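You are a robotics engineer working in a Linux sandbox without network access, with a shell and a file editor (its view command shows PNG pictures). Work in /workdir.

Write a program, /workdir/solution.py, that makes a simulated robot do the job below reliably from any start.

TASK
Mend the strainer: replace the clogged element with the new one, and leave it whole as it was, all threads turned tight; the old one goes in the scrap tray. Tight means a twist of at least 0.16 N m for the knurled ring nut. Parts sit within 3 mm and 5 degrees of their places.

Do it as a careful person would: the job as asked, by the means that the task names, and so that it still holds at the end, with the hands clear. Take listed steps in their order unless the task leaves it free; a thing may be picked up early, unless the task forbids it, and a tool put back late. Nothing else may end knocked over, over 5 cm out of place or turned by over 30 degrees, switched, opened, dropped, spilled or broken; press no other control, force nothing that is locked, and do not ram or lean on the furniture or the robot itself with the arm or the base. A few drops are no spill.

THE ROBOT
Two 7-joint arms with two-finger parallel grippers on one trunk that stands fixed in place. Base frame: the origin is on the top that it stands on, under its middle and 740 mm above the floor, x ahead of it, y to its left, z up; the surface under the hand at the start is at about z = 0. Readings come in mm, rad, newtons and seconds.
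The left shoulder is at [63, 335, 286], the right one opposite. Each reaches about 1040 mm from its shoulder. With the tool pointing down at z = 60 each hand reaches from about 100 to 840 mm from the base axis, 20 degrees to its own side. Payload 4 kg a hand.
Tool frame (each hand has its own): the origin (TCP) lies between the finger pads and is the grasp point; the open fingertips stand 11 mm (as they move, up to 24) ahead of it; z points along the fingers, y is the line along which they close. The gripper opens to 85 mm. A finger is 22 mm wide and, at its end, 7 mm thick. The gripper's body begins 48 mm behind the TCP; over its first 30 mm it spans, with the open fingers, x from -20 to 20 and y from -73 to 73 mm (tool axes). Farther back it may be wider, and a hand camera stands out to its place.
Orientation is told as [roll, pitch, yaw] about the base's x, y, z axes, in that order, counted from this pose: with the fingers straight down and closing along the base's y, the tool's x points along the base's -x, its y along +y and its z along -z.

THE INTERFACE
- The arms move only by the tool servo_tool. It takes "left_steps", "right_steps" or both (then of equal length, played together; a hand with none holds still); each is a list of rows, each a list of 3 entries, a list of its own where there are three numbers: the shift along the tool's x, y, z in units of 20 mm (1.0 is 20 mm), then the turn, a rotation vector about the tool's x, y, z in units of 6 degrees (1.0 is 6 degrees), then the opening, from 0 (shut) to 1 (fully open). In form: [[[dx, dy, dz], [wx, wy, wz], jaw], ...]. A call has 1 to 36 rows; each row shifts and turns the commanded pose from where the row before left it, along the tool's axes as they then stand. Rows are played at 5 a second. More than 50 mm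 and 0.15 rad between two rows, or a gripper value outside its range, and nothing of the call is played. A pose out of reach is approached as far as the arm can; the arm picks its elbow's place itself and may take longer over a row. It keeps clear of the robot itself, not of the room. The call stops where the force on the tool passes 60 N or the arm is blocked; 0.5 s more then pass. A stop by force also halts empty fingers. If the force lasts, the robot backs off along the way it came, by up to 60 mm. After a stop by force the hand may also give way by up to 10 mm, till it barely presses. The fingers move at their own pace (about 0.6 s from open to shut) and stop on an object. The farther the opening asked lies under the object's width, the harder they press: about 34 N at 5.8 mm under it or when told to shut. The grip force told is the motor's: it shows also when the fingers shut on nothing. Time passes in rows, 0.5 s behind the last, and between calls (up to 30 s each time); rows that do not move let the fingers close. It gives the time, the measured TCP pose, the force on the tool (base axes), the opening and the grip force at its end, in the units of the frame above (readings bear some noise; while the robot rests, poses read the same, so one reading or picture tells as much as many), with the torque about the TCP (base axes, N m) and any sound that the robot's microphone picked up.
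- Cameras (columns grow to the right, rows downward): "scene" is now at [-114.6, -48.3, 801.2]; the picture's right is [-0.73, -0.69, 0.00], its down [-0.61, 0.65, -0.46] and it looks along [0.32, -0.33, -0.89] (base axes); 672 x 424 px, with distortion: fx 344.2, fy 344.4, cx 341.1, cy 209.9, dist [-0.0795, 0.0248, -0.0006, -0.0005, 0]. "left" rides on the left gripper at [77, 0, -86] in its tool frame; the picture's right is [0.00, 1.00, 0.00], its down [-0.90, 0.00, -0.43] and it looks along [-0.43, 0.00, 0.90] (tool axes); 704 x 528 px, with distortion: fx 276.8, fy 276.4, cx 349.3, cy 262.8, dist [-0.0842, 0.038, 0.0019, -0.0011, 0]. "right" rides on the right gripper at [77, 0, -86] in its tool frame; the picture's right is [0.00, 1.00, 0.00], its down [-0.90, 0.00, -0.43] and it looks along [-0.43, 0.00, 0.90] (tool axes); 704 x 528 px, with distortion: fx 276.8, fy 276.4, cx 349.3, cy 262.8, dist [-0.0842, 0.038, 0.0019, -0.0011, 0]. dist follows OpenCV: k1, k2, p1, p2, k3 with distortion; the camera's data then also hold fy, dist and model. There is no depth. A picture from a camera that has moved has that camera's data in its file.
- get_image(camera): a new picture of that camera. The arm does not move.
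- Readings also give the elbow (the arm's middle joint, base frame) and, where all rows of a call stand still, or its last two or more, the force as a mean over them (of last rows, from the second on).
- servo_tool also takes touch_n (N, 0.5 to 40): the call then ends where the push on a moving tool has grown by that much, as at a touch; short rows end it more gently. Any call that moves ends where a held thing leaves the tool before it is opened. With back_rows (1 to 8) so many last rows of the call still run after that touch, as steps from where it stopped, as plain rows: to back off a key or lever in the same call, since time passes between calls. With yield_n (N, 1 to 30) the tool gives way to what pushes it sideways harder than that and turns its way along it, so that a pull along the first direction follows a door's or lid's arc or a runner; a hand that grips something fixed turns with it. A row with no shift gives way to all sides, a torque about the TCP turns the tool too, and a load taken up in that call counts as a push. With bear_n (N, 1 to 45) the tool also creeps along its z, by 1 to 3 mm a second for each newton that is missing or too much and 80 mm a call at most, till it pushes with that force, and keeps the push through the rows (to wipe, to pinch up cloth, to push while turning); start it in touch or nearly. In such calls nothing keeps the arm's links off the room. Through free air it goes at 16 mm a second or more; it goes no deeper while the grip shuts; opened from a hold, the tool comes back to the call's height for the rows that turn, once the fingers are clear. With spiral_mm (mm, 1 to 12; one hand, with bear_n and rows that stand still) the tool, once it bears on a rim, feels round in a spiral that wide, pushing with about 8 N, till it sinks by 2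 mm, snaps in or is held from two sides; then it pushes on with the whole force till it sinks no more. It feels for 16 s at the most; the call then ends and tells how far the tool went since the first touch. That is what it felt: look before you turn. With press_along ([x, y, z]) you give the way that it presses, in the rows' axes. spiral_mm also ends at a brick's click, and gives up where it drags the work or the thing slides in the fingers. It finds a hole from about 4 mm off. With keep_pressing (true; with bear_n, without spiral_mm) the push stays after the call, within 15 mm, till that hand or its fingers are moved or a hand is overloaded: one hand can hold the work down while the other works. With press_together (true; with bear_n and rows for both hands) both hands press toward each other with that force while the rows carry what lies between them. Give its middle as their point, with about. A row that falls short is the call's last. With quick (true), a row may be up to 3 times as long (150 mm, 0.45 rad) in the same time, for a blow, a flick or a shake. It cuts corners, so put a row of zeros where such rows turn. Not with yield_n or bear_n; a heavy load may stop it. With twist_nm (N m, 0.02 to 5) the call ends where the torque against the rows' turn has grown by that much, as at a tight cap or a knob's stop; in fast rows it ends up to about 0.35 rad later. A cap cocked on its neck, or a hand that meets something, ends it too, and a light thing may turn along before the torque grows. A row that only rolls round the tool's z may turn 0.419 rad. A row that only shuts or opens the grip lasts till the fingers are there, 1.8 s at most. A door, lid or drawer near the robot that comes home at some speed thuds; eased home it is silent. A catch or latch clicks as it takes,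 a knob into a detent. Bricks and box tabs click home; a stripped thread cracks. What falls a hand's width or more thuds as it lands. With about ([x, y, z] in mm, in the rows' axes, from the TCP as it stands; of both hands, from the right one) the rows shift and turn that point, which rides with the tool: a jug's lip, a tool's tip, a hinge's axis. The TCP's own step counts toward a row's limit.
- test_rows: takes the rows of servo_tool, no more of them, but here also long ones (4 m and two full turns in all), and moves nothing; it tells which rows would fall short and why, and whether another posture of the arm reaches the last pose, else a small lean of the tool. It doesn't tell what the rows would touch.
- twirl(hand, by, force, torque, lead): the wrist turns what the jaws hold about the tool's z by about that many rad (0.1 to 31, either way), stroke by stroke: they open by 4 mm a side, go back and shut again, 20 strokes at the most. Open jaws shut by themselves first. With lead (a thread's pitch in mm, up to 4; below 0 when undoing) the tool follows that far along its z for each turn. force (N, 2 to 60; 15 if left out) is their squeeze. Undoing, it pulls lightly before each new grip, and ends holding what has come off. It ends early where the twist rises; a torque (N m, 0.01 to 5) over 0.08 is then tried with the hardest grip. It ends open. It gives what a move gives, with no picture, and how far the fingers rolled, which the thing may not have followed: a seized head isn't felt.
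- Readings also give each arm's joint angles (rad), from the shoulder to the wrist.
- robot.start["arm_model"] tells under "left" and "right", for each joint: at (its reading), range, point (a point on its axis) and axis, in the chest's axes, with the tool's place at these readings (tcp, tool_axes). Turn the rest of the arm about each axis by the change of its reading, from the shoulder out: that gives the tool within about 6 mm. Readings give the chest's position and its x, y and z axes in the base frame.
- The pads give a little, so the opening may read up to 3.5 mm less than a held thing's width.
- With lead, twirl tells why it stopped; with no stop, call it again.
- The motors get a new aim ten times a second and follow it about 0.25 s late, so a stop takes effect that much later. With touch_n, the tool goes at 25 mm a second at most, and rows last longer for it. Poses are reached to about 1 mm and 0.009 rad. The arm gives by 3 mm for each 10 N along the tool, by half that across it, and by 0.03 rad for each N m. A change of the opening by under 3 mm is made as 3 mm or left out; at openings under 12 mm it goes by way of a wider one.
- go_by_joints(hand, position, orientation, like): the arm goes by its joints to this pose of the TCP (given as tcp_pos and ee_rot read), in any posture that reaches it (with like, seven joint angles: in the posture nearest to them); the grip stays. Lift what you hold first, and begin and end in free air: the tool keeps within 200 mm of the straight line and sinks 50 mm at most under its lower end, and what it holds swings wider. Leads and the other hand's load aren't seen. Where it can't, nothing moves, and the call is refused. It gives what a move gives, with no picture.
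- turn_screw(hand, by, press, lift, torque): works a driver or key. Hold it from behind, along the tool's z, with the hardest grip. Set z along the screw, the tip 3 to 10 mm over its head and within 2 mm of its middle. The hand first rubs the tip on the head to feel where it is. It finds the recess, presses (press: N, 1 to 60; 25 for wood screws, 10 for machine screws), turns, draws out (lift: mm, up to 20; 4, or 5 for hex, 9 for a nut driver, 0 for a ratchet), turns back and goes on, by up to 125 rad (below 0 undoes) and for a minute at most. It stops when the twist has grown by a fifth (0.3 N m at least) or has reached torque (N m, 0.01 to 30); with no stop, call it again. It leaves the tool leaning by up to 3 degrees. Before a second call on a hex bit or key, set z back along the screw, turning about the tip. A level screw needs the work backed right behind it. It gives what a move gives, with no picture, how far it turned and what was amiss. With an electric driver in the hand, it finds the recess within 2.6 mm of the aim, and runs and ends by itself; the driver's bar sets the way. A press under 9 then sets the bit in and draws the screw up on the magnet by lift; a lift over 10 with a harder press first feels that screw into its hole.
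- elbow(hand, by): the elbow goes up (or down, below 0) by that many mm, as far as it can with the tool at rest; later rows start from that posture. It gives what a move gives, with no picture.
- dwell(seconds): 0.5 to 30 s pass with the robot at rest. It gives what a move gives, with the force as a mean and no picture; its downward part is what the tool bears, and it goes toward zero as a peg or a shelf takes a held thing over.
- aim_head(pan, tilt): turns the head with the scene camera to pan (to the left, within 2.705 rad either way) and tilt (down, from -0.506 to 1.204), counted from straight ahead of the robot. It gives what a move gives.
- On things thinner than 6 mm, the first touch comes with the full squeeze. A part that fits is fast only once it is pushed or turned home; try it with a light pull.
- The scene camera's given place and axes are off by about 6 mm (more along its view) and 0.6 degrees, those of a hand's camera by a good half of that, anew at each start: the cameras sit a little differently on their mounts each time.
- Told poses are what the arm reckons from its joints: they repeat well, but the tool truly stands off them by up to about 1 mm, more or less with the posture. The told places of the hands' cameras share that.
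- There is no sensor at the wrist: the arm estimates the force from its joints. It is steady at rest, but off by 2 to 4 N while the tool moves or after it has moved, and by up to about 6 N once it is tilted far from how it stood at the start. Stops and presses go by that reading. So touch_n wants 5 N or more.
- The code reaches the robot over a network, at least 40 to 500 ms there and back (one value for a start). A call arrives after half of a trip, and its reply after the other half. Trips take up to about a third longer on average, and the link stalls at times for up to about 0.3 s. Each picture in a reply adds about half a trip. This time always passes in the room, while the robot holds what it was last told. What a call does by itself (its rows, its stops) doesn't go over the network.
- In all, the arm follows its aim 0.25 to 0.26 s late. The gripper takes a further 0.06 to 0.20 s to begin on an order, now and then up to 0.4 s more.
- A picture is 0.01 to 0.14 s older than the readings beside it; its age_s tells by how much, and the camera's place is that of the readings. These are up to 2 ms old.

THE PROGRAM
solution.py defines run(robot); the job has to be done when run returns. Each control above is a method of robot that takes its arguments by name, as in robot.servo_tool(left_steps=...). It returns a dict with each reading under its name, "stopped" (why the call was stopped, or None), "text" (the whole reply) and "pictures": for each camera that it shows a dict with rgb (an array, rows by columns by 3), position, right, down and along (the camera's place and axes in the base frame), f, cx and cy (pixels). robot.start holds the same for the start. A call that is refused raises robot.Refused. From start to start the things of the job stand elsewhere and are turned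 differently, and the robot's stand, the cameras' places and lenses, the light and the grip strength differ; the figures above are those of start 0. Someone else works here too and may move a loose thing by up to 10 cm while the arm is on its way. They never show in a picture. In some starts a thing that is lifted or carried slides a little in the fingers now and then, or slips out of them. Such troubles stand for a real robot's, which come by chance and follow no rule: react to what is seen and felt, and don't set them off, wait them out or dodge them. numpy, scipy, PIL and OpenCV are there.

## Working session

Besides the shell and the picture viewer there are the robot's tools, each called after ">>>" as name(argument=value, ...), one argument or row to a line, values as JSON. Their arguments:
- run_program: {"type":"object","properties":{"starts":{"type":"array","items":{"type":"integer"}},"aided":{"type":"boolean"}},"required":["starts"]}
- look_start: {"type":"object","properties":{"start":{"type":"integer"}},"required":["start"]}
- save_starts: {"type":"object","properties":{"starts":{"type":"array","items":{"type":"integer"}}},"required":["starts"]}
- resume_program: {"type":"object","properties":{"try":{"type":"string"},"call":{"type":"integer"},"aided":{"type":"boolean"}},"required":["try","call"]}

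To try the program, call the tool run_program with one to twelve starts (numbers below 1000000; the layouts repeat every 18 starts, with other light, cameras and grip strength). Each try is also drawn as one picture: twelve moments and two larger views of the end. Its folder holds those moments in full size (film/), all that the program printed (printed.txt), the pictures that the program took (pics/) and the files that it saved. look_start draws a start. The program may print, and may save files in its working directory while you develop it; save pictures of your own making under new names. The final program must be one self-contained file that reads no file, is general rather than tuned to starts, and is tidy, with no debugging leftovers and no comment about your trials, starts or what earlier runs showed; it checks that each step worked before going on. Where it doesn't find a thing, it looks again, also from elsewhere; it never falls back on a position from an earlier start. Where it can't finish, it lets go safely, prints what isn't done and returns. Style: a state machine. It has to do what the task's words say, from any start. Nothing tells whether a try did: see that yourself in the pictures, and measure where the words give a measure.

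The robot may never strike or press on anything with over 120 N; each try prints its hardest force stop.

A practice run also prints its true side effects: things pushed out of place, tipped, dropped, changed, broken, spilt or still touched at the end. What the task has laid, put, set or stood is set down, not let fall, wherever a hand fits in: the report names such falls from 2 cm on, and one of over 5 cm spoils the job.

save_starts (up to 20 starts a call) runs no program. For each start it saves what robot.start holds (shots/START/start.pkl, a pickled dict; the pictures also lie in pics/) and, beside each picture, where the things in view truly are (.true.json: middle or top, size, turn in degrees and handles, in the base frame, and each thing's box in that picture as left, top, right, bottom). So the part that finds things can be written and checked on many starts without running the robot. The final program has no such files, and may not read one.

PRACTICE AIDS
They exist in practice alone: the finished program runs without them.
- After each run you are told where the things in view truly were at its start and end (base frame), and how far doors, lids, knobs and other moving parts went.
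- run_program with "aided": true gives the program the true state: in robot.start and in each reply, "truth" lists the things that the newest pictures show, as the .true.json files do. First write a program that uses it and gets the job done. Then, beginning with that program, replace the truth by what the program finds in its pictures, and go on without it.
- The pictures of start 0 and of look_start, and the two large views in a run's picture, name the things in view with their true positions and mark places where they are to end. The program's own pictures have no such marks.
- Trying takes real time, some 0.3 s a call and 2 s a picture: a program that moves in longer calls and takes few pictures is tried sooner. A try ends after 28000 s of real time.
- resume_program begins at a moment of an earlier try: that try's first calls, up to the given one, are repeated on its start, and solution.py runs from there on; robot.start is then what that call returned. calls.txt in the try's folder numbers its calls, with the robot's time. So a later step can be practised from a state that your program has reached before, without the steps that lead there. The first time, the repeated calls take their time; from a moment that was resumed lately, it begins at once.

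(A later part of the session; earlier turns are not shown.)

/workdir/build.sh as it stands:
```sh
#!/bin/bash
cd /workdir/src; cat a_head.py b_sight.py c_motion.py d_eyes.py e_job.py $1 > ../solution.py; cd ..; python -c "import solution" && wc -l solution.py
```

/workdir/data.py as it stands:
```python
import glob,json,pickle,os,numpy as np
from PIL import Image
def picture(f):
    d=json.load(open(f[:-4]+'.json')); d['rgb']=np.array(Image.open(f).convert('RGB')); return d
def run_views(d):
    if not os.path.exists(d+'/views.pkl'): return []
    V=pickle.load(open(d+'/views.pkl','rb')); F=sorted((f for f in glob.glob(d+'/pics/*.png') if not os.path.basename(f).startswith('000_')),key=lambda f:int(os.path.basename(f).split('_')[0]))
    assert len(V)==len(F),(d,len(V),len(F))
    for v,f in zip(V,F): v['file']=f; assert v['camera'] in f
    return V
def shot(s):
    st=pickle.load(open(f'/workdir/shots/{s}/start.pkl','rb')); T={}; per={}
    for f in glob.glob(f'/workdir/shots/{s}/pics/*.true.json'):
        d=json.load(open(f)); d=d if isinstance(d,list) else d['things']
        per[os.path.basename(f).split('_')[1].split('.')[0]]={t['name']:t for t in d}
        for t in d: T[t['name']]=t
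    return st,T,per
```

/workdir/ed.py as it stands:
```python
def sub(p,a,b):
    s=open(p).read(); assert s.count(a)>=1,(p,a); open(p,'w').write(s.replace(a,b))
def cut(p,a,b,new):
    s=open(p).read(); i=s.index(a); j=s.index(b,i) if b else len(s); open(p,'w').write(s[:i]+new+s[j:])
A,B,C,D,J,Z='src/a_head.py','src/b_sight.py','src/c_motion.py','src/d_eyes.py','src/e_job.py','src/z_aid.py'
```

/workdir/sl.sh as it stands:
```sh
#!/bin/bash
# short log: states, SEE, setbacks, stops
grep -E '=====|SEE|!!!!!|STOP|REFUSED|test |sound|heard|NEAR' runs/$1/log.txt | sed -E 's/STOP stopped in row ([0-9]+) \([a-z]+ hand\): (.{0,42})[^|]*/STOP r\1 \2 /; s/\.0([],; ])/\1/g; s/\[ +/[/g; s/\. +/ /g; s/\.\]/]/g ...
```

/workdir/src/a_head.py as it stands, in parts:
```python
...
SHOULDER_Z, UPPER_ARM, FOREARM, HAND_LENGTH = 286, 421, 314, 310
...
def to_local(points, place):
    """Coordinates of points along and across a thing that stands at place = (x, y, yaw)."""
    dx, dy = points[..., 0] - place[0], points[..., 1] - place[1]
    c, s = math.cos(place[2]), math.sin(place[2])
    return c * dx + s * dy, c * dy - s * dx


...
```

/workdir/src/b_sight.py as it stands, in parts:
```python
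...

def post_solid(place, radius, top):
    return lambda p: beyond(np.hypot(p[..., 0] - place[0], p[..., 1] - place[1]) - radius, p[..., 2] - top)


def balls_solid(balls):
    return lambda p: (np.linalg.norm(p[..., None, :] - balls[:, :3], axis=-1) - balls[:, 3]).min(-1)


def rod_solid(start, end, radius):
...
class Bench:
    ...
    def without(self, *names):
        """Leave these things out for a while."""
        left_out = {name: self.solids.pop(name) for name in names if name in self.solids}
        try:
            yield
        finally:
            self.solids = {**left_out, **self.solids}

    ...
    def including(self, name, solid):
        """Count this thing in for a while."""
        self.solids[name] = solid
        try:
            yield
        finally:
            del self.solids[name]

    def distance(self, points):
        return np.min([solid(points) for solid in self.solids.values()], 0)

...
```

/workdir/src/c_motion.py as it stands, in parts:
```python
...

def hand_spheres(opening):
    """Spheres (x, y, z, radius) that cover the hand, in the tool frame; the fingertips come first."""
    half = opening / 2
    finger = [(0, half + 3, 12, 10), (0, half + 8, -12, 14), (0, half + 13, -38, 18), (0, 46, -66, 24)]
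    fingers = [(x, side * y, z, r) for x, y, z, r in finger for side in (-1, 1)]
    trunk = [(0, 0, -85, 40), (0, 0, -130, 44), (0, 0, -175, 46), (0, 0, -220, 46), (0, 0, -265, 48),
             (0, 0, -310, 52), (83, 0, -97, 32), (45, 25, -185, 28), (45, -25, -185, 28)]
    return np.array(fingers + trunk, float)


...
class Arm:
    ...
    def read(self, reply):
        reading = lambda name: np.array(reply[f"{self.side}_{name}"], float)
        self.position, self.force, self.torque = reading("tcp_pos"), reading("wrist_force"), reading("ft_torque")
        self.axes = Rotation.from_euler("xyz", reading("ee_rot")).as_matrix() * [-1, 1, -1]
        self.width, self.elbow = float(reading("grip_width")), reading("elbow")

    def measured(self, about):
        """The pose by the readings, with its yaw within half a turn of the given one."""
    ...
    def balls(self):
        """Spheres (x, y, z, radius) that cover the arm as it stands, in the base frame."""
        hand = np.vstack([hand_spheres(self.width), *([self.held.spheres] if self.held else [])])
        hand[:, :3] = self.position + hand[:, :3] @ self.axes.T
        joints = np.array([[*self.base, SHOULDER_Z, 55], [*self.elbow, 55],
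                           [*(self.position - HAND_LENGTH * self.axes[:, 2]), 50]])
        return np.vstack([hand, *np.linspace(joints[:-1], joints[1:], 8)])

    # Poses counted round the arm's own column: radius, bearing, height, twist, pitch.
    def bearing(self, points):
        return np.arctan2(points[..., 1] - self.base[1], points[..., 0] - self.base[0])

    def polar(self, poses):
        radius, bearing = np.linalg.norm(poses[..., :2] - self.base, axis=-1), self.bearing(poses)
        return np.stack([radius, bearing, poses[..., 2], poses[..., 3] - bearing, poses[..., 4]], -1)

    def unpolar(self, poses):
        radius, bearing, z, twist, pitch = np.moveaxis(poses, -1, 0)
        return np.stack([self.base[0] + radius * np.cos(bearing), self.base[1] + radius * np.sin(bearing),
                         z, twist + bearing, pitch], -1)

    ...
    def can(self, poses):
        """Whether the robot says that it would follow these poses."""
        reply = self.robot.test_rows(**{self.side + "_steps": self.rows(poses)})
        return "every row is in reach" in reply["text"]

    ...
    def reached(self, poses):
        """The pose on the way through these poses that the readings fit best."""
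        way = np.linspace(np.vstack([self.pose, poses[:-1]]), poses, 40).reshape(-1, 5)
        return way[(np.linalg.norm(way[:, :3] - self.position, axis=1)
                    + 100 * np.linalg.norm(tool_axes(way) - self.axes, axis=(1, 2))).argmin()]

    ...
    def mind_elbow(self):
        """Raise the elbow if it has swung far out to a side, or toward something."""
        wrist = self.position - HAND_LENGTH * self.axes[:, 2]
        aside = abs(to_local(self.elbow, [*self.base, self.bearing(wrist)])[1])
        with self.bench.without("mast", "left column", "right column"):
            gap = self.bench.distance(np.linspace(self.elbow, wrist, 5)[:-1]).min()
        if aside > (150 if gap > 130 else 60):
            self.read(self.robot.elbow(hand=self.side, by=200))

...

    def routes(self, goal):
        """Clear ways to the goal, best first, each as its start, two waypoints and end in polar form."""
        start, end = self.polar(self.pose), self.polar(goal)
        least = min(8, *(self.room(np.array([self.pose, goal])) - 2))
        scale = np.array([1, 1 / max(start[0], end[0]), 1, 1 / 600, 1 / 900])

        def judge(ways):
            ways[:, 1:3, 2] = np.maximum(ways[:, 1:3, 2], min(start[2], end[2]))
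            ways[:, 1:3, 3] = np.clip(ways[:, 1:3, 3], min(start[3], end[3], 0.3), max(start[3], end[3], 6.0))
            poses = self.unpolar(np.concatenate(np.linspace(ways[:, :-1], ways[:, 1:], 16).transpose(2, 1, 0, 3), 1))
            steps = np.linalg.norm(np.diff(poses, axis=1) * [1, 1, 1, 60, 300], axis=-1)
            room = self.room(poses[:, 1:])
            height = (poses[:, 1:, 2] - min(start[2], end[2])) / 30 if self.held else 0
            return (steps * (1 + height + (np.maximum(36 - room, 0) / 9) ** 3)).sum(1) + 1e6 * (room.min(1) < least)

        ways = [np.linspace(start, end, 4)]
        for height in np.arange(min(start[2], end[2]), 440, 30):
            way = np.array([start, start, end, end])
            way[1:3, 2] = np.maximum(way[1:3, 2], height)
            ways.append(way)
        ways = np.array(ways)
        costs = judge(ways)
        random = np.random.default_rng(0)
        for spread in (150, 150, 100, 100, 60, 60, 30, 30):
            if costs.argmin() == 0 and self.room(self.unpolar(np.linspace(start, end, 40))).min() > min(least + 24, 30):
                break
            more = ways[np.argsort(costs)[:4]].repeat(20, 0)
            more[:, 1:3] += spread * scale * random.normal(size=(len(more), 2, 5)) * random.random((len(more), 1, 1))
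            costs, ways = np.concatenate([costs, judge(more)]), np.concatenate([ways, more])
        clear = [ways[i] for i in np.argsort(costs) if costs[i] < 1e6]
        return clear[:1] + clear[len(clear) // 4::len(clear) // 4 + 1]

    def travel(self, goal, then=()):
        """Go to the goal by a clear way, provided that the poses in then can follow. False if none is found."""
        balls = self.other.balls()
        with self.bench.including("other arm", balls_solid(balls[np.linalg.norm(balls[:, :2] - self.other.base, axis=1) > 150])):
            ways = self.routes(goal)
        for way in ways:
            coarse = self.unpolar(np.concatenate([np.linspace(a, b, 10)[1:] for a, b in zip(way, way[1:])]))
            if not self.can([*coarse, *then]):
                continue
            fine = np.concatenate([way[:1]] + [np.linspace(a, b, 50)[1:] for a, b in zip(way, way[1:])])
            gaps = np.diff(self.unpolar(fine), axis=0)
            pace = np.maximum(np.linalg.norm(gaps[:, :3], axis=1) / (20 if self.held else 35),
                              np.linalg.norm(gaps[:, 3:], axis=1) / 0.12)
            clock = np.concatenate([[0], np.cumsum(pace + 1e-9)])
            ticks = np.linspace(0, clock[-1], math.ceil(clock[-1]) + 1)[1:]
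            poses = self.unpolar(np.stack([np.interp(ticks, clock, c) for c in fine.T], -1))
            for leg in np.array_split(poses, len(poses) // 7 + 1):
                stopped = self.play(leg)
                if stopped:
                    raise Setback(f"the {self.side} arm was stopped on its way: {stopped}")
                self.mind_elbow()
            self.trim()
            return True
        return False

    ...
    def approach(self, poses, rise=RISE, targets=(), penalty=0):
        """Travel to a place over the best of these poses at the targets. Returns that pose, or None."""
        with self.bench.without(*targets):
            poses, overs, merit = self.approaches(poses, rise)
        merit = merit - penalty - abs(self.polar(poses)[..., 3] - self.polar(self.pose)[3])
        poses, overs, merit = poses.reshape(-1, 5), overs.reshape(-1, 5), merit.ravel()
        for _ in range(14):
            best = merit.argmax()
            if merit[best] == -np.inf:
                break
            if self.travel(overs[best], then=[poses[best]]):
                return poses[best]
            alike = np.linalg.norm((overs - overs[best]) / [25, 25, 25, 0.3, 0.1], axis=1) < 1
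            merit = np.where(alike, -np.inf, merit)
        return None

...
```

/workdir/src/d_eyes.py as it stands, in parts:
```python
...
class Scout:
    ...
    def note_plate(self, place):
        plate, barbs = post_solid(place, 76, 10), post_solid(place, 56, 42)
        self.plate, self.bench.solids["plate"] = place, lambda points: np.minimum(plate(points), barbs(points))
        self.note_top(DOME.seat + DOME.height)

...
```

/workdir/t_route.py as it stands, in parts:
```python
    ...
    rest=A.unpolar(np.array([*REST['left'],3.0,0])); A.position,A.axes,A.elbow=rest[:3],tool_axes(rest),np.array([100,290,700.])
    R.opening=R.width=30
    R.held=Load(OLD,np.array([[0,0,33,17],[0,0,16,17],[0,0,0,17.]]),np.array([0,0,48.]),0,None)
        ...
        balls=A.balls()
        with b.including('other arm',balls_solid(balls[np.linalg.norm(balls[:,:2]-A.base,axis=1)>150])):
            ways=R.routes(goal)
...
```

```bash
cd /workdir && python - <<'E'
from ed import *
cut(C,'''    def routes(self, goal):''','''    def travel(self''','''    def routes(self, goal):
        """Clear ways to the goal, best first, each as its start, three waypoints and end in polar form."""
        start, end = self.polar(self.pose), self.polar(goal)
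        least = min(10, *(self.room(np.array([self.pose, goal])) - 2))
        lowest = min(start[2], end[2])

        def judge(ways):
            ways[..., 2] = np.maximum(ways[..., 2], lowest)
            ways[..., 3] = np.clip(ways[..., 3], min(start[3], end[3], 0.3), max(start[3], end[3], 6.0))
            poses = self.unpolar(way_through(ways, 14))
            steps = np.linalg.norm(np.diff(poses, axis=1) * [1, 1, 1, 60, 300], axis=-1)
            room = self.room(poses[:, 1:])
            height = (poses[:, 1:, 2] - lowest) / 30 if self.held else 0
            costs = (steps * (1 + height + (np.maximum(36 - room, 0) / 9) ** 3)).sum(1)
            return costs + 1e6 * (room.min(1) < least)

        straight = np.linspace(start, end, 5)
        ways = np.array([straight] + [[start, start, straight[2], end, end]] * 12)
        ways[1:, 1:-1, 2] = np.maximum(ways[1:, 1:-1, 2], np.linspace(lowest, 440, 12)[:, None])
        costs = judge(ways)
        is_plain = costs.argmin() == 0 and self.room(self.unpolar(way_through(straight, 10))).min() > 30
        random, scale = np.random.default_rng(0), np.array([1, 1 / max(start[0], end[0]), 1, 1 / 600, 1 / 900])
        for spread in [] if is_plain else np.geomspace(250, 20, 16):
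            more = ways[np.argsort(costs)[:5]].repeat(20, 0)
            more[:, 1:-1] += spread * scale * random.normal(size=(100, 3, 5)) * random.random((100, 3, 1)) ** 2
            costs, ways = np.concatenate([costs, judge(more)]), np.concatenate([ways, more])
        clear = [ways[i] for i in np.argsort(costs) if costs[i] < 1e6]
        return clear[:1] + clear[len(clear) // 4::len(clear) // 4 + 1]

''')
sub(C,'''def hand_spheres(''','''def way_through(waypoints, count):
    """The straight legs between waypoints (..., K, 5), each cut into so many steps."""
    legs = np.linspace(waypoints[..., :-1, :], waypoints[..., 1:, :], count + 1, axis=-2)[..., 1:, :]
    return np.concatenate([waypoints[..., :1, :], legs.reshape(*waypoints.shape[:-2], -1, 5)], -2)


def hand_spheres(''')
sub(C,'''            coarse = self.unpolar(np.concatenate([np.linspace(a, b, 10)[1:] for a, b in zip(way, way[1:])]))
            if not self.can([*coarse, *then]):
                continue
            fine = np.concatenate([way[:1]] + [np.linspace(a, b, 50)[1:] for a, b in zip(way, way[1:])])
''','''            if not self.can([*self.unpolar(way_through(way, 8)), *then]):
                continue
            fine = way_through(way, 40)
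''')
sub(C,"way = np.linspace(np.vstack([self.pose, poses[:-1]]), poses, 40).reshape(-1, 5)","way = way_through(np.vstack([self.pose, poses]), 40)")
E
./build.sh z_aid.py; python t_route.py
```

```text
1373 solution.py
0 goal [ 759.4 -478.8   97.     1.7    0.2] 150 ['66/30 z112', '38/29 z122', '63/29 z109', '66/28 z107'] 2.2s
1 goal [ 851.  -236.6   97.     3.3    0.3] 49 ['28/18 z99', '36/26 z109', '31/26 z111', '31/22 z114'] 2.3s
2 goal [ 814.8 -303.    97.     3.2    0.2] 68 ['31/26 z116', '28/26 z125', '33/26 z114', '32/26 z110'] 2.2s
3 goal [ 853.1 -349.7   97.     0.2   -0.3] 69 ['37/31 z112', '47/30 z112', '26/20 z165', '23/23 z202'] 2.2s
4 goal [ 797.  -389.6   97.     3.3    0.2] 124 ['43/30 z112', '20/20 z134', '36/30 z112', '13/13 z259'] 2.2s
5 goal [ 843.9 -293.4   97.     3.7    0.3] 139 ['19/19 z360', '20/20 z364', '45/19 z97', '21/21 z211'] 2.2s
6 goal [ 670.4 -387.3   97.     0.2    0. ] 119 ['31/29 z110', '39/31 z113', '44/31 z115', '32/22 z121'] 2.2s
7 goal [ 808.7 -402.    97.     3.     0.2] 73 ['33/30 z115', '37/26 z115', '31/26 z115', '34/26 z119'] 2.3s
8 goal [ 756.8 -265.1   97.     1.5    0. ] 76 ['14/14 z386', '17/17 z143', '26/26 z154', '25/25 z164'] 2.2s
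9 goal [ 851.5 -387.2   97.     0.4   -0.3] 47 ['23/23 z108', '25/22 z114', '20/20 z332', '23/23 z115'] 2.2s
10 goal [ 698.7 -231.4   97.     1.8    0. ] 62 ['31/30 z112', '36/22 z198', '34/28 z110', '26/16 z218'] 2.2s
11 goal [ 694.7 -256.4   97.     1.8    0. ] 69 ['30/30 z112', '32/27 z121', '30/23 z207', '42/28 z112'] 2.2s
12 goal [ 847.7 -443.2   97.     3.2    0.3] 36 ['33/27 z107', '30/29 z109', '28/23 z109', '27/27 z126'] 2.2s
13 goal [ 809.2 -363.6   97.     0.2   -0.2] 73 ['41/28 z109', '43/28 z109', '29/29 z109', '33/21 z114'] 2.2s
14 goal [ 787.3 -249.3   97.     2.8    0.2] 104 ['71/31 z114', '51/30 z114', '57/30 z112', '35/30 z113'] 2.3s
15 goal [ 779.7 -225.4   97.     3.3    0.2] 61 ['41/31 z114', '33/29 z118', '38/20 z107', '44/20 z215'] 2.3s
16 goal [ 793.7 -409.4   97.     3.3    0.2] 32 ['30/27 z111', '32/28 z119', '28/28 z143', '28/28 z155'] 2.3s
17 goal [ 613.6 -415.8   97.     1.5    0. ] 39 ['19/19 z337', '22/22 z363', '21/21 z192', '27/27 z193'] 2.2s
```

```bash
cd /workdir && python - <<'E'
from ed import *
cut(C,'''        straight = np.linspace(start, end, 5)''','''        clear = [ways[i]''','''        straight = np.linspace(start, end, 5)
        if self.room(self.unpolar(way_through(straight, 12))).min() > 30:
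            ways, rounds = np.array([straight]), 1
        else:
            ways, rounds = np.array([straight] * 200 + [[start, start, straight[2], end, end]] * 12), 16
        random, scale = np.random.default_rng(0), np.array([1, 1 / max(start[0], end[0]), 1, 1 / 600, 1 / 900])
        ways[1:200, 1:-1] += scale * [150, 150, 30, 600, 100] * random.normal(size=(len(ways[1:200]), 1, 5))
        ways[200:, 1:-1, 2] = np.maximum(ways[200:, 1:-1, 2], np.linspace(lowest, 440, len(ways[200:]))[:, None])
        costs = judge(ways)
        for spread in np.geomspace(250, 20, rounds):
            more = ways[np.argsort(costs)[:5]].repeat(20, 0)
            more[:, 1:-1] += spread * scale * random.normal(size=(len(more), 3, 5)) * random.random((len(more), 3, 1)) ** 2
            costs, ways = np.concatenate([costs, judge(more)]), np.concatenate([ways, more])
''')
E
./build.sh z_aid.py; python t_route.py
```

```text
1376 solution.py
0 goal [ 759.4 -478.8   97.     1.7    0.2] 150 ['56/32 z115', '38/17 z99', '47/31 z114', '44/32 z111'] 2.5s
1 goal [ 851.  -236.6   97.     3.3    0.3] 49 ['24/24 z381', '34/26 z114', '28/26 z109', '32/26 z117'] 2.6s
2 goal [ 814.8 -303.    97.     3.2    0.2] 68 ['37/26 z112', '33/22 z124', '36/26 z110', '30/26 z112'] 2.6s
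3 goal [ 853.1 -349.7   97.     0.2   -0.3] 69 ['34/30 z114', '34/31 z112', 'none', '26/24 z179'] 2.6s
4 goal [ 797.  -389.6   97.     3.3    0.2] 124 ['37/31 z115', '22/22 z141', '33/32 z117', 'none'] 2.6s
5 goal [ 843.9 -293.4   97.     3.7    0.3] 139 ['33/23 z118', '32/23 z122', '34/22 z114', '37/18 z190'] 2.6s
6 goal [ 670.4 -387.3   97.     0.2    0. ] 119 ['30/23 z123', '31/26 z116', '58/31 z115', '35/32 z113'] 2.5s
7 goal [ 808.7 -402.    97.     3.     0.2] 73 ['36/30 z114', '37/31 z114', '31/26 z123', '32/28 z118'] 2.5s
8 goal [ 756.8 -265.1   97.     1.5    0. ] 76 ['24/24 z197', 'none', 'none', '28/24 z139'] 2.5s
9 goal [ 851.5 -387.2   97.     0.4   -0.3] 47 ['26/21 z105', '25/20 z104', '21/18 z183', '22/17 z97'] 2.5s
10 goal [ 698.7 -231.4   97.     1.8    0. ] 62 ['36/24 z121', '26/20 z244', '33/28 z116', '36/17 z232'] 2.5s
11 goal [ 694.7 -256.4   97.     1.8    0. ] 69 ['32/29 z121', '32/28 z125', '36/21 z206', '37/31 z114'] 2.5s
12 goal [ 847.7 -443.2   97.     3.2    0.3] 36 ['33/30 z116', '31/28 z111', '31/28 z117', '32/24 z115'] 2.5s
13 goal [ 809.2 -363.6   97.     0.2   -0.2] 73 ['33/29 z114', '37/29 z117', '30/25 z131', '38/25 z127'] 2.5s
14 goal [ 787.3 -249.3   97.     2.8    0.2] 104 ['62/31 z117', '62/31 z116', '74/31 z116', '82/32 z115'] 2.5s
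15 goal [ 779.7 -225.4   97.     3.3    0.2] 61 ['33/29 z114', '30/29 z121', '32/24 z119', '37/17 z183'] 2.5s
16 goal [ 793.7 -409.4   97.     3.3    0.2] 32 ['32/30 z111', '30/27 z124', '24/24 z163', '18/18 z130'] 2.3s
17 goal [ 613.6 -415.8   97.     1.5    0. ] 39 ['24/24 z108', '30/22 z110', 'none', '24/24 z204'] 2.4s
```

```bash
cd /workdir && python - <<'E'
from ed import *
cut(C,'''    def routes(self, goal):''','''    def travel(self''','''    def judge(self, ways):
        """The cost of each way (N, K, 5) in polar form, and the least room on it."""
        poses = self.unpolar(way_through(ways, 14))
        steps = np.linalg.norm(np.diff(poses, axis=1) * [1, 1, 1, 60, 300], axis=-1)
        room = self.room(poses[:, 1:])
        height = (poses[:, 1:, 2] - poses[..., 2].min()) / 30 if self.held else 0
        return (steps * (1 + height + (np.maximum(36 - room, 0) / 9) ** 3)).sum(1), room.min(1)

    def routes(self, goal):
        """Clear ways to the goal in polar form, best first: straight, else round things, else over them."""
        start, end = self.polar(self.pose), self.polar(goal)
        room_at_ends = self.room(np.array([self.pose, goal])).min() - 2
        least, ample = min(10, room_at_ends), min(25, room_at_ends)
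        lowest = [-np.inf, -np.inf, min(start[2], end[2]), min(start[3], end[3], 0.3), -np.inf]
        highest = [np.inf, np.inf, np.inf, max(start[3], end[3], 6.0), np.inf]
        random, scale = np.random.default_rng(0), np.array([1, 1 / max(start[0], end[0]), 1, 1 / 600, 1 / 900])

        def refine(ways, spreads):
            costs, rooms = self.judge(ways)
            for spread in spreads:
                more = ways[np.argsort(costs)[:5]].repeat(16, 0)
                steps = random.normal(size=(len(more), 3, 5)) * random.random((len(more), 3, 1)) ** 2
                more[:, 1:-1] = np.clip(more[:, 1:-1] + spread * scale * steps, lowest, highest)
                ways, costs, rooms = map(np.concatenate, zip((ways, costs, rooms), (more, *self.judge(more))))
            return [found for found in zip(ways, costs, rooms) if found[2] > least]

        straight = np.linspace(start, end, 5)
        about, over = np.array([straight] * 200), np.array([[start, start, straight[2], end, end]] * 12)
        detours = scale * [150, 150, 30, 600, 100] * random.normal(size=(len(about), 1, 5))
        about[:, 1:-1] = np.clip(about[:, 1:-1] + detours, lowest, highest)
        over[:, 1:-1, 2] = np.maximum(over[:, 1:-1, 2], np.linspace(lowest[2], 440, len(over))[:, None])
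        found = []
        for seeds, rounds in ((straight[None], 0), (about, 14), (over, 14), (about, 20)):
            found = sorted(found + refine(seeds, np.geomspace(250, 20, rounds)), key=lambda found: found[1])
            if found and found[0][2] > ample:
                break
        return [way for way, _, _ in found[::len(found) // 4 + 1]]

''')
E
./build.sh z_aid.py; python t_route.py
```

```text
1382 solution.py
0 goal [ 759.4 -478.8   97.     1.7    0.2] 150 ['55/31 z114', '36/17 z97', '75/29 z110', '41/31 z112'] 1.7s
1 goal [ 851.  -236.6   97.     3.3    0.3] 49 ['19/19 z380', '33/26 z114', '33/26 z112', '29/25 z110'] 1.7s
2 goal [ 814.8 -303.    97.     3.2    0.2] 68 ['40/26 z111', '25/23 z112', '41/26 z114', '31/26 z112'] 2.8s
3 goal [ 853.1 -349.7   97.     0.2   -0.3] 69 ['43/30 z113', '56/27 z113', '25/24 z248', '25/23 z197'] 3.8s
4 goal [ 797.  -389.6   97.     3.3    0.2] 124 ['48/31 z114', '28/25 z127', '36/30 z114', '15/15 z273'] 3.7s
5 goal [ 843.9 -293.4   97.     3.7    0.3] 139 ['30/23 z118', '31/29 z106', '33/19 z97', '32/18 z127'] 5.1s
6 goal [ 670.4 -387.3   97.     0.2    0. ] 119 ['29/27 z125', '33/24 z130', '59/31 z115', '30/28 z115'] 2.8s
7 goal [ 808.7 -402.    97.     3.     0.2] 73 ['40/31 z115', '33/31 z120', '29/26 z117', '35/27 z118'] 2.1s
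8 goal [ 756.8 -265.1   97.     1.5    0. ] 76 ['21/18 z249', '17/17 z377', '21/21 z367', '28/23 z133'] 4.6s
9 goal [ 851.5 -387.2   97.     0.4   -0.3] 47 ['28/23 z103', '29/24 z108', '23/18 z157', '22/18 z97'] 4.7s
10 goal [ 698.7 -231.4   97.     1.8    0. ] 62 ['34/24 z123', '33/20 z229', '33/25 z123', '28/21 z120'] 5.7s
11 goal [ 694.7 -256.4   97.     1.8    0. ] 69 ['30/28 z124', '33/29 z111', '36/24 z154', '34/29 z114'] 2.7s
12 goal [ 847.7 -443.2   97.     3.2    0.3] 36 ['33/31 z110', '31/31 z112', '31/24 z113', '29/23 z112'] 3.9s
13 goal [ 809.2 -363.6   97.     0.2   -0.2] 73 ['35/28 z113', '43/28 z113', '33/26 z126', '35/31 z111'] 2.8s
14 goal [ 787.3 -249.3   97.     2.8    0.2] 104 ['62/31 z115', '77/31 z115', '71/29 z113', '65/31 z112'] 1.7s
15 goal [ 779.7 -225.4   97.     3.3    0.2] 61 ['43/31 z116', '32/28 z125', '34/24 z124', '40/18 z156'] 2.6s
16 goal [ 793.7 -409.4   97.     3.3    0.2] 32 ['30/29 z115', '31/27 z119', '29/26 z125', '29/29 z162'] 2.2s
17 goal [ 613.6 -415.8   97.     1.5    0. ] 39 ['30/27 z110', '29/22 z109', '21/21 z209', '20/20 z139'] 4.8s
```

```bash
cd /workdir && python - <<'E'
from ed import *
sub(C,"((straight[None], 0), (about, 14)","((straight[None], 2), (about, 14)")
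sub(C,'''        balls = self.other.balls()
        with self.bench.including("other arm", balls_solid(balls[np.linalg.norm(balls[:, :2] - self.other.base, axis=1) > 150])):
''','''        with self.bench.including("other arm", self.other.solid()):
''')
sub(C,'''        self.width, self.elbow = float(reading("grip_width")), reading("elbow")
''','''        self.width, self.elbow = float(reading("grip_width")), reading("elbow")
        self.wrist = self.position - HAND_LENGTH * self.axes[:, 2]
''')
sub(C,'''        joints = np.array([[*self.base, SHOULDER_Z, 55], [*self.elbow, 55],
                           [*(self.position - HAND_LENGTH * self.axes[:, 2]), 50]])
        return np.vstack([hand, *np.linspace(joints[:-1], joints[1:], 8)])
''','''        joints = np.array([[*self.base, SHOULDER_Z, 55], [*self.elbow, 55], [*self.wrist, 50]])
        return np.vstack([hand, *np.linspace(joints[:-1], joints[1:], 8)])

    def solid(self):
        """The forearm and the hand as they stand, with room to spare."""
        return union(rod_solid(self.elbow, self.wrist, 55), rod_solid(self.wrist, self.position, 85))
''')
sub(C,'''        wrist = self.position - HAND_LENGTH * self.axes[:, 2]
        aside = abs(to_local(self.elbow, [*self.base, self.bearing(wrist)])[1])''','''        aside = abs(to_local(self.elbow, [*self.base, self.bearing(self.wrist)])[1])''')
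sub(C,"np.linspace(self.elbow, wrist, 5)","np.linspace(self.elbow, self.wrist, 5)")
sub(B,'''def post_solid(''','''def union(*solids):
    return lambda p: np.min([solid(p) for solid in solids], 0)


def post_solid(''')
sub(B,"return np.min([solid(points) for solid in self.solids.values()], 0)","return union(*self.solids.values())(points)")
sub(D,'''        plate, barbs = post_solid(place, 76, 10), post_solid(place, 56, 42)
        self.plate, self.bench.solids["plate"] = place, lambda points: np.minimum(plate(points), barbs(points))
''','''        self.plate, self.bench.solids["plate"] = place, union(post_solid(place, 76, 10), post_solid(place, 56, 42))
''')
sub('t_route.py',"balls_solid(balls[np.linalg.norm(balls[:,:2]-A.base,axis=1)>150])","A.solid()")
sub('t_route.py',"    R.opening=R","    A.wrist=A.position-310*A.axes[:,2]\n    R.opening=R")
E
./build.sh z_aid.py; python t_route.py
```

```text
1387 solution.py
0 goal [ 759.4 -478.8   97.     1.7    0.2] 150 ['86/31 z116', '-46/-46 z97', '43/31 z111', '53/31 z112'] 0.6s
1 goal [ 851.  -236.6   97.     3.3    0.3] 49 ['19/19 z379', '31/26 z110', '29/26 z110', '34/24 z113'] 1.2s
2 goal [ 814.8 -303.    97.     3.2    0.2] 68 ['37/26 z114', '29/17 z133', '41/26 z118', '37/26 z111'] 0.8s
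3 goal [ 853.1 -349.7   97.     0.2   -0.3] 69 ['37/32 z112', '32/31 z114', '20/19 z144', '31/26 z186'] 1.2s
4 goal [ 797.  -389.6   97.     3.3    0.2] 124 ['67/25 z110', '27/24 z125', '58/32 z124', '27/18 z182'] 1.2s
5 goal [ 843.9 -293.4   97.     3.7    0.3] 139 ['33/22 z112', '33/25 z125', '49/19 z97', '35/21 z167'] 1.4s
6 goal [ 670.4 -387.3   97.     0.2    0. ] 119 ['36/26 z123', '33/22 z125', '42/31 z115', '34/27 z122'] 0.7s
7 goal [ 808.7 -402.    97.     3.     0.2] 73 ['33/31 z115', '32/29 z122', '22/22 z118', '31/28 z121'] 0.8s
8 goal [ 756.8 -265.1   97.     1.5    0. ] 76 ['23/22 z186', '25/23 z262', '28/27 z195', '26/24 z135'] 1.3s
9 goal [ 851.5 -387.2   97.     0.4   -0.3] 47 ['22/22 z124', '17/17 z118', '10/10 z199', '-15/-15 z189'] 1.2s
10 goal [ 698.7 -231.4   97.     1.8    0. ] 62 ['31/25 z123', '35/20 z198', '31/25 z122', '33/18 z213'] 1.8s
11 goal [ 694.7 -256.4   97.     1.8    0. ] 69 ['30/30 z113', '36/29 z112', '36/18 z187', '32/32 z115'] 1.2s
12 goal [ 847.7 -443.2   97.     3.2    0.3] 36 ['32/28 z115', '30/29 z123', '32/24 z111', '31/26 z113'] 1.2s
13 goal [ 809.2 -363.6   97.     0.2   -0.2] 73 ['32/30 z114', '38/29 z118', '34/25 z127', '33/27 z121'] 1.1s
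14 goal [ 787.3 -249.3   97.     2.8    0.2] 104 ['61/25 z110', '59/30 z113', '70/31 z115', '46/30 z111'] 0.6s
15 goal [ 779.7 -225.4   97.     3.3    0.2] 61 ['36/32 z115', '33/27 z122', '28/27 z138', '30/22 z157'] 1.2s
16 goal [ 793.7 -409.4   97.     3.3    0.2] 32 ['32/27 z116', '32/31 z113', '20/20 z152', '-48/-48 z189'] 0.6s
17 goal [ 613.6 -415.8   97.     1.5    0. ] 39 ['28/28 z240', '23/22 z379', '25/25 z297', '13/13 z167'] 1.6s
```

```bash
cd /workdir && python - <<'E'
from ed import *
cut(C,'''    def judge(self, ways):''','''        lowest = [-np.inf''','''    def judge(self, ways):
        """The cost of each way (N, K, 5) in polar form, and its least room apart from getting off and in."""
        poses = self.unpolar(way_through(ways, 14))
        steps = np.linalg.norm(np.diff(poses, axis=1, prepend=poses[:, :1]) * [1, 1, 1, 60, 300], axis=-1)
        room, gone = self.room(poses), steps.cumsum(1)
        height = (poses[..., 2] - poses[..., 2].min()) / 30 if self.held else 0
        due = np.minimum(room[:, :1] + gone / 3, room[:, -1:] + (gone[:, -1:] - gone) / 3) - 2
        return (steps * (1 + height + (np.maximum(36 - room, 0) / 9) ** 3)).sum(1), np.where(room < due, room, 99).min(1)

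    def routes(self, goal):
        """Clear ways to the goal in polar form, best first: straight, else round things, else over them."""
        start, end = self.polar(self.pose), self.polar(goal)
        least = np.clip(self.room(np.array([self.pose, goal])).min() - 2, 1, 10)
''')
sub(C,"found[0][2] > ample","found[0][2] > 24")
sub(C,'''        with self.bench.without(*targets):
            poses, overs''','''        with self.bench.without(*targets), self.bench.including("other arm", self.other.solid()):
            poses, overs''')
E
./build.sh z_aid.py; python t_route.py
```

```text
1387 solution.py
0 goal [ 759.4 -478.8   97.     1.7    0.2] 150 ['86/31 z116', '38/13 z224', '43/31 z111', '53/31 z112'] 1.2s
1 goal [ 851.  -236.6   97.     3.3    0.3] 49 ['31/21 z205', '31/26 z110', '29/26 z110', '34/24 z113'] 1.3s
2 goal [ 814.8 -303.    97.     3.2    0.2] 68 ['37/26 z114', '31/21 z113', '41/26 z118', '37/26 z111'] 1.2s
3 goal [ 853.1 -349.7   97.     0.2   -0.3] 69 ['37/32 z112', '46/25 z110', '20/19 z144', '31/26 z186'] 1.0s
4 goal [ 797.  -389.6   97.     3.3    0.2] 124 ['67/25 z110', '27/24 z125', '58/32 z124', '27/18 z182'] 1.3s
5 goal [ 843.9 -293.4   97.     3.7    0.3] 139 ['33/26 z123', '31/25 z117', '49/19 z97', '35/21 z167'] 2.0s
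6 goal [ 670.4 -387.3   97.     0.2    0. ] 119 ['36/26 z123', '31/28 z126', '42/31 z115', '34/27 z122'] 1.0s
7 goal [ 808.7 -402.    97.     3.     0.2] 73 ['33/31 z115', '32/29 z122', '22/22 z118', '31/28 z121'] 0.7s
8 goal [ 756.8 -265.1   97.     1.5    0. ] 76 ['26/24 z179', '25/23 z262', '28/27 z195', '26/24 z135'] 1.7s
9 goal [ 851.5 -387.2   97.     0.4   -0.3] 47 ['22/22 z124', '30/24 z115', '10/10 z199', '21/18 z97'] 2.0s
10 goal [ 698.7 -231.4   97.     1.8    0. ] 62 ['31/25 z123', '35/20 z198', '31/25 z122', '33/18 z213'] 1.5s
11 goal [ 694.7 -256.4   97.     1.8    0. ] 69 ['30/30 z113', '36/29 z112', '36/18 z187', '32/32 z115'] 1.1s
12 goal [ 847.7 -443.2   97.     3.2    0.3] 36 ['32/28 z115', '30/29 z123', '32/24 z111', '31/26 z113'] 1.1s
13 goal [ 809.2 -363.6   97.     0.2   -0.2] 73 ['32/30 z114', '38/29 z118', '34/25 z127', '33/27 z121'] 1.0s
14 goal [ 787.3 -249.3   97.     2.8    0.2] 104 ['61/25 z110', '59/30 z113', '70/31 z115', '46/30 z111'] 0.6s
15 goal [ 779.7 -225.4   97.     3.3    0.2] 61 ['36/32 z115', '33/27 z122', '28/27 z138', '30/22 z157'] 1.1s
16 goal [ 793.7 -409.4   97.     3.3    0.2] 32 ['32/27 z116', '32/31 z113', '20/20 z152', '24/13 z175'] 1.5s
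17 goal [ 613.6 -415.8   97.     1.5    0. ] 39 ['28/28 z240', '25/23 z281', '25/25 z297', '13/13 z167'] 1.9s
```

```bash
cd /workdir && cat t_lyv.py; sed -n 60,110p src/z_lay.py; cat allviews.py
```

```text
from pt import *
S=[]
for v in runs('runs/023*'):
    for n in('new element','clogged element'):
        t=v['seen'].get(n)
        if t and t['tilt']>60 and t['centre'][2]<17:
            w,b=mk(v); q=(np.array(t['centre'])-w.position)@w.axes.T; uv=q[:2]/q[2]*w.focal+w.centre
            S.append((v,n,t,uv,q[2]))
if __name__=='__main__':
    T=[]
    for v,n,t,uv,d in S:
        if d>330 and v['camera']!='scene': continue
        r=45*(277 if v['camera']!='scene' else 344)/d; im=undist(v)
        M=np.array([[r/75,0,uv[0]-r],[0,r/75,uv[1]-r]]); c=cv2.warpAffine(im,M,(150,150),flags=cv2.WARP_INVERSE_MAP|cv2.INTER_CUBIC)
        cv2.putText(c,f"{n[:3]} {d:.0f}",(2,12),0,0.45,(255,255,0)); T.append(c)
    print(len(S),len(T)); T=T[:40]
    while len(T)%8: T.append(T[0]*0)
    Image.fromarray(np.vstack([np.hstack(T[i:i+8]) for i in range(0,len(T),8)])).save('my/ly.png')
_spy(Scout, 'survey', _fixed); _spy(Scout, 'calibrate', _fixed)
_spy(Scout, 'see_tray', lambda s, r, *a: f"{r} {_m()} {_off(s.tray, 'scrap')}")
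_spy(Scout, 'tray_is_filled', lambda s, r, *a: r)
_spy(Scout, 'see_part', lambda s, r, *a: f"{a[0].label} {r} {_m()} " + (f"{_off(s.places[a[0]].xy, NAMES[a[0]])} lie {s.places[a[0]].lie}" if r else ''))
_spy(Job, 'feel_top', lambda s, r: round(r, 1)); _spy(Job, 'bears_twist', lambda s, r, *y: f'{r} undone {s.undone:.1f}')
_spy(Arm, 'sweep', lambda s, r: np.array(r))
for _s in State:
    def _wrap(f, name):
        def g(self):
            t = time.process_time(); LOG.say('=====', name)
            try: return f(self)
            except Exception as e: LOG.say('!!!!!', repr(e)); raise
            finally: LOG.say('----- cpu', round(time.process_time() - t, 1))
        return g
    if _s is not State.DONE: setattr(Job, _s.name.lower(), _wrap(getattr(Job, _s.name.lower()), _s.name))
def run(robot):
    global LOG
    LOG = Log(robot)
    LOG.job = Job(LOG); LOG.job.run()
    import resource; LOG.say('SEE memory MB', resource.getrusage(resource.RUSAGE_SELF).ru_maxrss // 1024)

def tip(job, part, pitch):
    arm, scout = job.left, job.scout
    job.take(arm, part, [0])
    poses = arm.poses_at(np.array([[*arm.pose[:2], 58]]), [pitch])
    with job.bench.without():
        pose = arm.approach(poses, 30)
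    if pose is None:
        LOG.say('SEE no tip pose'); job.park(arm, arm, [0]); return
    arm.line(pose); arm.jaws(OPEN); LOG.dwell(seconds=2); arm.line(raised(pose, 100))
    scout.look('left')
    t = LOG.truth[{DOME: 'clear strainer dome'}.get(part, part.label)]; xy = np.array(t['centre'][:2]); LOG.say('SEE tipped', t)
    scout.note(part, Place(xy, 0.0))
    yaws = []
    for z in (110, 110, 200):
        poses = arm.poses_at([*xy, z], [0])
        novelty = np.min([abs(np.sin((poses[..., 3] - yaw) / 2)) for yaw in yaws], 0) if yaws else 0
        if arm.approach(poses, 10, penalty=-30 * novelty) is not None:
            yaws.append(arm.pose[3]); scout.look('left')
    arm.rest(); scout.look('scene'); scout.look('left')
def _pull(self):
    self.take_off(); self.park(self.left, self.left, [0, 0.9])
    for part in (OLD, NEW, DOME):
        try: tip(self, part, 0.9)
        except Setback as e: LOG.say('!!!!!', repr(e))
    return State.DONE
Job.pull_old = _pull
import glob,numpy as np,math,pickle,os
from data import *
def layout_truth():
    L={}
    for s in range(36):
        L.setdefault(s%18,{}).update(shot(s)[1])
    for d in glob.glob('runs/01[45]_start*'):
        s=int(d.split('start')[1])%18
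        for v in run_views(d):
            for t in v['truth'] or []:
                if t['name'] in('scrap','new element') and t['name'] not in L[s] and t.get('foot_top_z',[0])[0]<5: L[s][t['name']]=t
    return L
if os.path.exists('my/L.pkl'): L=pickle.load(open('my/L.pkl','rb'))
else: L=layout_truth(); pickle.dump(L,open('my/L.pkl','wb'))
def pl(t): return np.array([*(t.get('centre') or t['top'])[:2],math.radians(t['yaw'])])
def shots():
    for s in sorted(int(x) for x in os.listdir('shots')):
        st,T,per=shot(s)
        for c in st['pictures']:
            yield dict(start=s,camera=c,file=f'shots/{s}/pics/000_{c}.png',seen=per[c],T={**L[s%18],**T,'_plate':L[s%18]['knurled ring nut']},state=st,first=True)
def runs(pat='runs/0*_start*'):
    for d in sorted(glob.glob(pat)):
        s=int(d.split('start')[1])
        try: V=run_views(d)
        except AssertionError: continue
        for v in V:
            if v['truth'] is None: continue
            yield dict(start=s,camera=v['camera'],file=v['file'],seen={t['name']:t for t in v['truth']},T={**L[s%18],**v['known'],**{t['name']:t for t in v['truth']},'_plate':L[s%18]['knurled ring nut']},state=v['state'],first=False,run=d)
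```

>>> run_program(
  starts=[17,26,28],
  aided=true,
)

```text
start 17: the program ran to its end; ended at 1124 s after 628 calls; force stops 0; side effects: none; picture: runs/026_start17/film.png
truly, at the start (base frame, mm): clear strainer dome middle [62.0, -221.0, 89.0], turned -45.0 degrees; knurled ring nut middle [62.0, -221.0, 57.0], turned -45.0 degrees; clogged element middle [62.0, -221.0, 90.0], turned -45.0 degrees; scrap top [628.0, -405.0, 4.0], turned 37.0 degrees; shop paper roll middle [402.0, -617.0, 115.0], turned 49.0 degrees; strainer leaflet middle [354.0, -245.0, 133.0], turned -37.0 degrees; scrap tray middle [628.0, -405.0, 15.0], turned 37.0 degrees
truly, at the end (base frame, mm): new element middle [62.0, -221.0, 90.0], turned -42.0 degrees; clear strainer dome middle [62.0, -221.0, 89.0], turned -74.0 degrees; knurled ring nut middle [62.0, -221.0, 57.0], turned 123.0 degrees; clogged element middle [625.0, -402.0, 31.0], turned 146.0 degrees; scrap top [628.0, -405.0, 4.0], turned 37.0 degrees
Setback while trying to fit the new element: the new element has left the right hand.
The strainer is mended, and the clogged element is in the scrap tray.

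start 26: the program ran to its end; ended at 669 s after 375 calls; force stops 0; side effects: none; picture: runs/026_start26/film.png
truly, at the start (base frame, mm): new element middle [49.0, -216.0, 27.0], turned -174.0 degrees; clear strainer dome middle [98.0, -115.0, 89.0], turned -45.0 degrees; knurled ring nut middle [98.0, -115.0, 57.0], turned -45.0 degrees; clogged element middle [98.0, -115.0, 90.0], turned -45.0 degrees; shop paper roll middle [437.0, -511.0, 115.0], turned 49.0 degrees; strainer leaflet middle [433.0, -131.0, 133.0], turned -57.0 degrees
truly, at the end (base frame, mm): new element middle [98.0, -115.0, 90.0], turned -168.0 degrees; clear strainer dome middle [97.0, -115.0, 89.0], turned -46.0 degrees; knurled ring nut middle [98.0, -115.0, 57.0], turned 58.0 degrees; clogged element middle [771.0, -254.0, 31.0], turned -46.0 degrees; strainer leaflet middle [433.0, -131.0, 133.0], turned -57.0 degrees
The strainer is mended, and the clogged element is in the scrap tray.

start 28: the program ran to its end; ended at 710 s after 375 calls; force stops 0; side effects: none; picture: runs/026_start28/film.png
truly, at the start (base frame, mm): new element middle [184.0, -173.0, 27.0], turned -89.0 degrees; clear strainer dome middle [62.0, -150.0, 89.0], turned -45.0 degrees; knurled ring nut middle [62.0, -150.0, 57.0], turned -45.0 degrees; clogged element middle [62.0, -150.0, 90.0], turned -45.0 degrees; scrap top [708.0, -216.0, 4.0], turned 59.0 degrees; shop paper roll middle [402.0, -546.0, 115.0], turned 49.0 degrees; strainer leaflet middle [404.0, -68.0, 133.0], turned -60.0 degrees
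truly, at the end (base frame, mm): new element middle [62.0, -150.0, 90.0], turned -102.0 degrees; clear strainer dome middle [62.0, -150.0, 89.0], turned -52.0 degrees; knurled ring nut middle [62.0, -150.0, 57.0], turned -134.0 degrees; clogged element middle [705.0, -213.0, 31.0], turned -84.0 degrees; strainer leaflet middle [404.0, -68.0, 133.0], turned -60.0 degrees
The strainer is mended, and the clogged element is in the scrap tray.
```

```bash
cd /workdir; ./sl.sh 026_start17 170 | grep -v "see_part\|STOP r.* the force" | head -70; python t_lyv.py
```

```text
#0 [0] ===== SURVEY
#0 [0] SEE survey True [0.87, 0.73, 0.62, 0.72] plate [60.8 -230.2] err [-1.2 -9.2] yaw -0.1 leaf [351.2 -256.2] err [-2.8 -11.2] yaw -0.8 roll [401.2 -614.5] err [-0.8 2
#6 [12] SEE survey True [1, 0.81, 0.83, 0.72] plate [60.8 -230.2] err [-1.2 -9.2] yaw -0.4 leaf [351.9 -256.9] err [-2.1 -11.9] yaw -0.8 roll [398 -628.1] err [-4 -11.1] 
#20 [39] ===== LOCATE
#40 [66] SEE calibrate None [0.7, 0.82, 0.79, 0.79, 0.71, 0.83, 0.73] plate [60.7 -220.9] err [-1.3 0.1] yaw 0.4 leaf [351.4 -246.6] err [-2.6 -1.6] yaw -0.8 roll [398.5 
#40 [66] ===== UNSCREW
#47 [79] SEE sweep [3.7 4.9]
#247 [450] ===== LIFT_DOME
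#250 [451] test left hand would fall short: row 34 (row 34: the arm would meet the other arm; short by 54 mm and 0.017 rad; no clear posture reaches the last pose from he
#251 [451] test left hand would fall short: row 34 (row 34: the arm would meet the other arm; short by 46 mm and 0 rad; another posture of the arm reaches the last pose)
#252 [451] test left hand would fall short: row 34 (row 34: the arm would meet the other arm; short by 46 mm and 0 rad; no clear posture reaches the last pose from here; 
#253 [451] test left hand would fall short: row 34 (row 34: the arm would meet the other arm; short by 46 mm and 0 rad; no clear posture reaches the last pose from here; 
#268 [482] ===== PULL_OLD
#285 [510] ===== FIT_NEW
#297 [531] SEE elbow right [-84.9, -411.1, 672.1] -> [28.1, -404.1, 698.9] [-1.4, -161.5, 191.6] [0.002, -0.004, 2.639] None
#298 [531] SEE calibrate None [0.84, 0.84, 0.62] plate [60.7 -220.9] err [158.7 80.1] yaw -1.6 leaf [351.4 -246.6] err [-2.6 -1.6] yaw -0.8 roll [402.5 -616.1] err [0.5 0
#311 [555] R as90 6 [196, -413.4, 92] [0.002, -0.391, 2.054] F [-2.6, -0.1, -1] Tz -0.19 w 0 g 26.5 q3 0.705 STOP r3 the held thing left the tool; the commande 
#311 [555] !!!!! Setback('the new element has left the right hand')
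#314 [561] ===== FIT_NEW
#342 [608] SEE elbow right [-101, -382, 671] -> [-20.9, -287.9, 697.2] [138.9, -486.2, 348.2] [0.002, -0.185, 2.295] None
#364 [645] L as-9 3 {'bear_n': 8, 'spiral_mm': 4} [61.3, -220.2, 108.5] [0.002, -0.002, -1.827] F [0.4, 0.5, -0.1] Tz 0 w 30 g 32.7 q3 0.098 STOP r3 it sank and bears aga
#367 [648] test left hand would fall short: row 34 (row 34: the arm would meet the other arm; short by 42 mm and 0 rad; no clear posture reaches the last pose from here; 
#368 [648] test left hand would fall short: row 34 (row 34: the arm would meet the other arm; short by 22 mm and 0 rad; no clear posture reaches the last pose from here; 
#379 [666] SEE feel_top 117.3
#379 [666] ===== FIT_DOME
#391 [680] test left hand would fall short: row 34 (row 34: the arm would meet the other arm; short by 69 mm and 0 rad; another posture of the arm reaches the last pose)
#392 [680] test left hand would fall short: row 34 (row 34: the arm would meet the other arm; short by 65 mm and 0 rad; another posture of the arm reaches the last pose)
#393 [680] test left hand would fall short: row 34 (row 34: the arm would meet the other arm; short by 58 mm and 0 rad; another posture of the arm reaches the last pose)
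#394 [680] test left hand would fall short: row 34 (row 34: the arm would meet the other arm; short by 58 mm and 0 rad; another posture of the arm reaches the last pose)
#412 [712] SEE feel_top 121.4
#412 [712] ===== TIGHTEN
#419 [719] SEE sweep [3.7 4.9]
#542 [995] L as-67 12 {'twist_nm': 0.3} [61.6, -220.8, 78.2] [0.004, -0.056, -1.74] F [3.2, 1.7, 0.4] Tz -0.15 w 57.8 g 18.6 q3 0.424 STOP r5 the torque grew by the amoun
#557 [1013] SEE bears_twist True undone 3.3
#571 [1029] SEE bears_twist True undone 3.3
#574 [1034] ===== FIND_TRAY
#580 [1044] SEE see_tray False [0.21] None
#581 [1044] SEE see_tray False [] None
#582 [1044] SEE see_tray False [0] None
#588 [1058] SEE see_tray True [1] [624.7 -404.4] err [-3.3 0.6] yaw 0.3
#591 [1060] SEE see_tray True [0.95] [623.4 -402.5] err [-4.6 2.5] yaw 0.1
#592 [1060] SEE tray_is_filled False
#592 [1060] ===== SCRAP_OLD
#617 [1105] SEE see_tray True [0.94] [623.4 -402.8] err [-4.6 2.2] yaw 0.3
#623 [1116] SEE tray_is_filled True
#623 [1116] ===== CLEAR
#628 [1124] SEE memory MB 227
96 84
```

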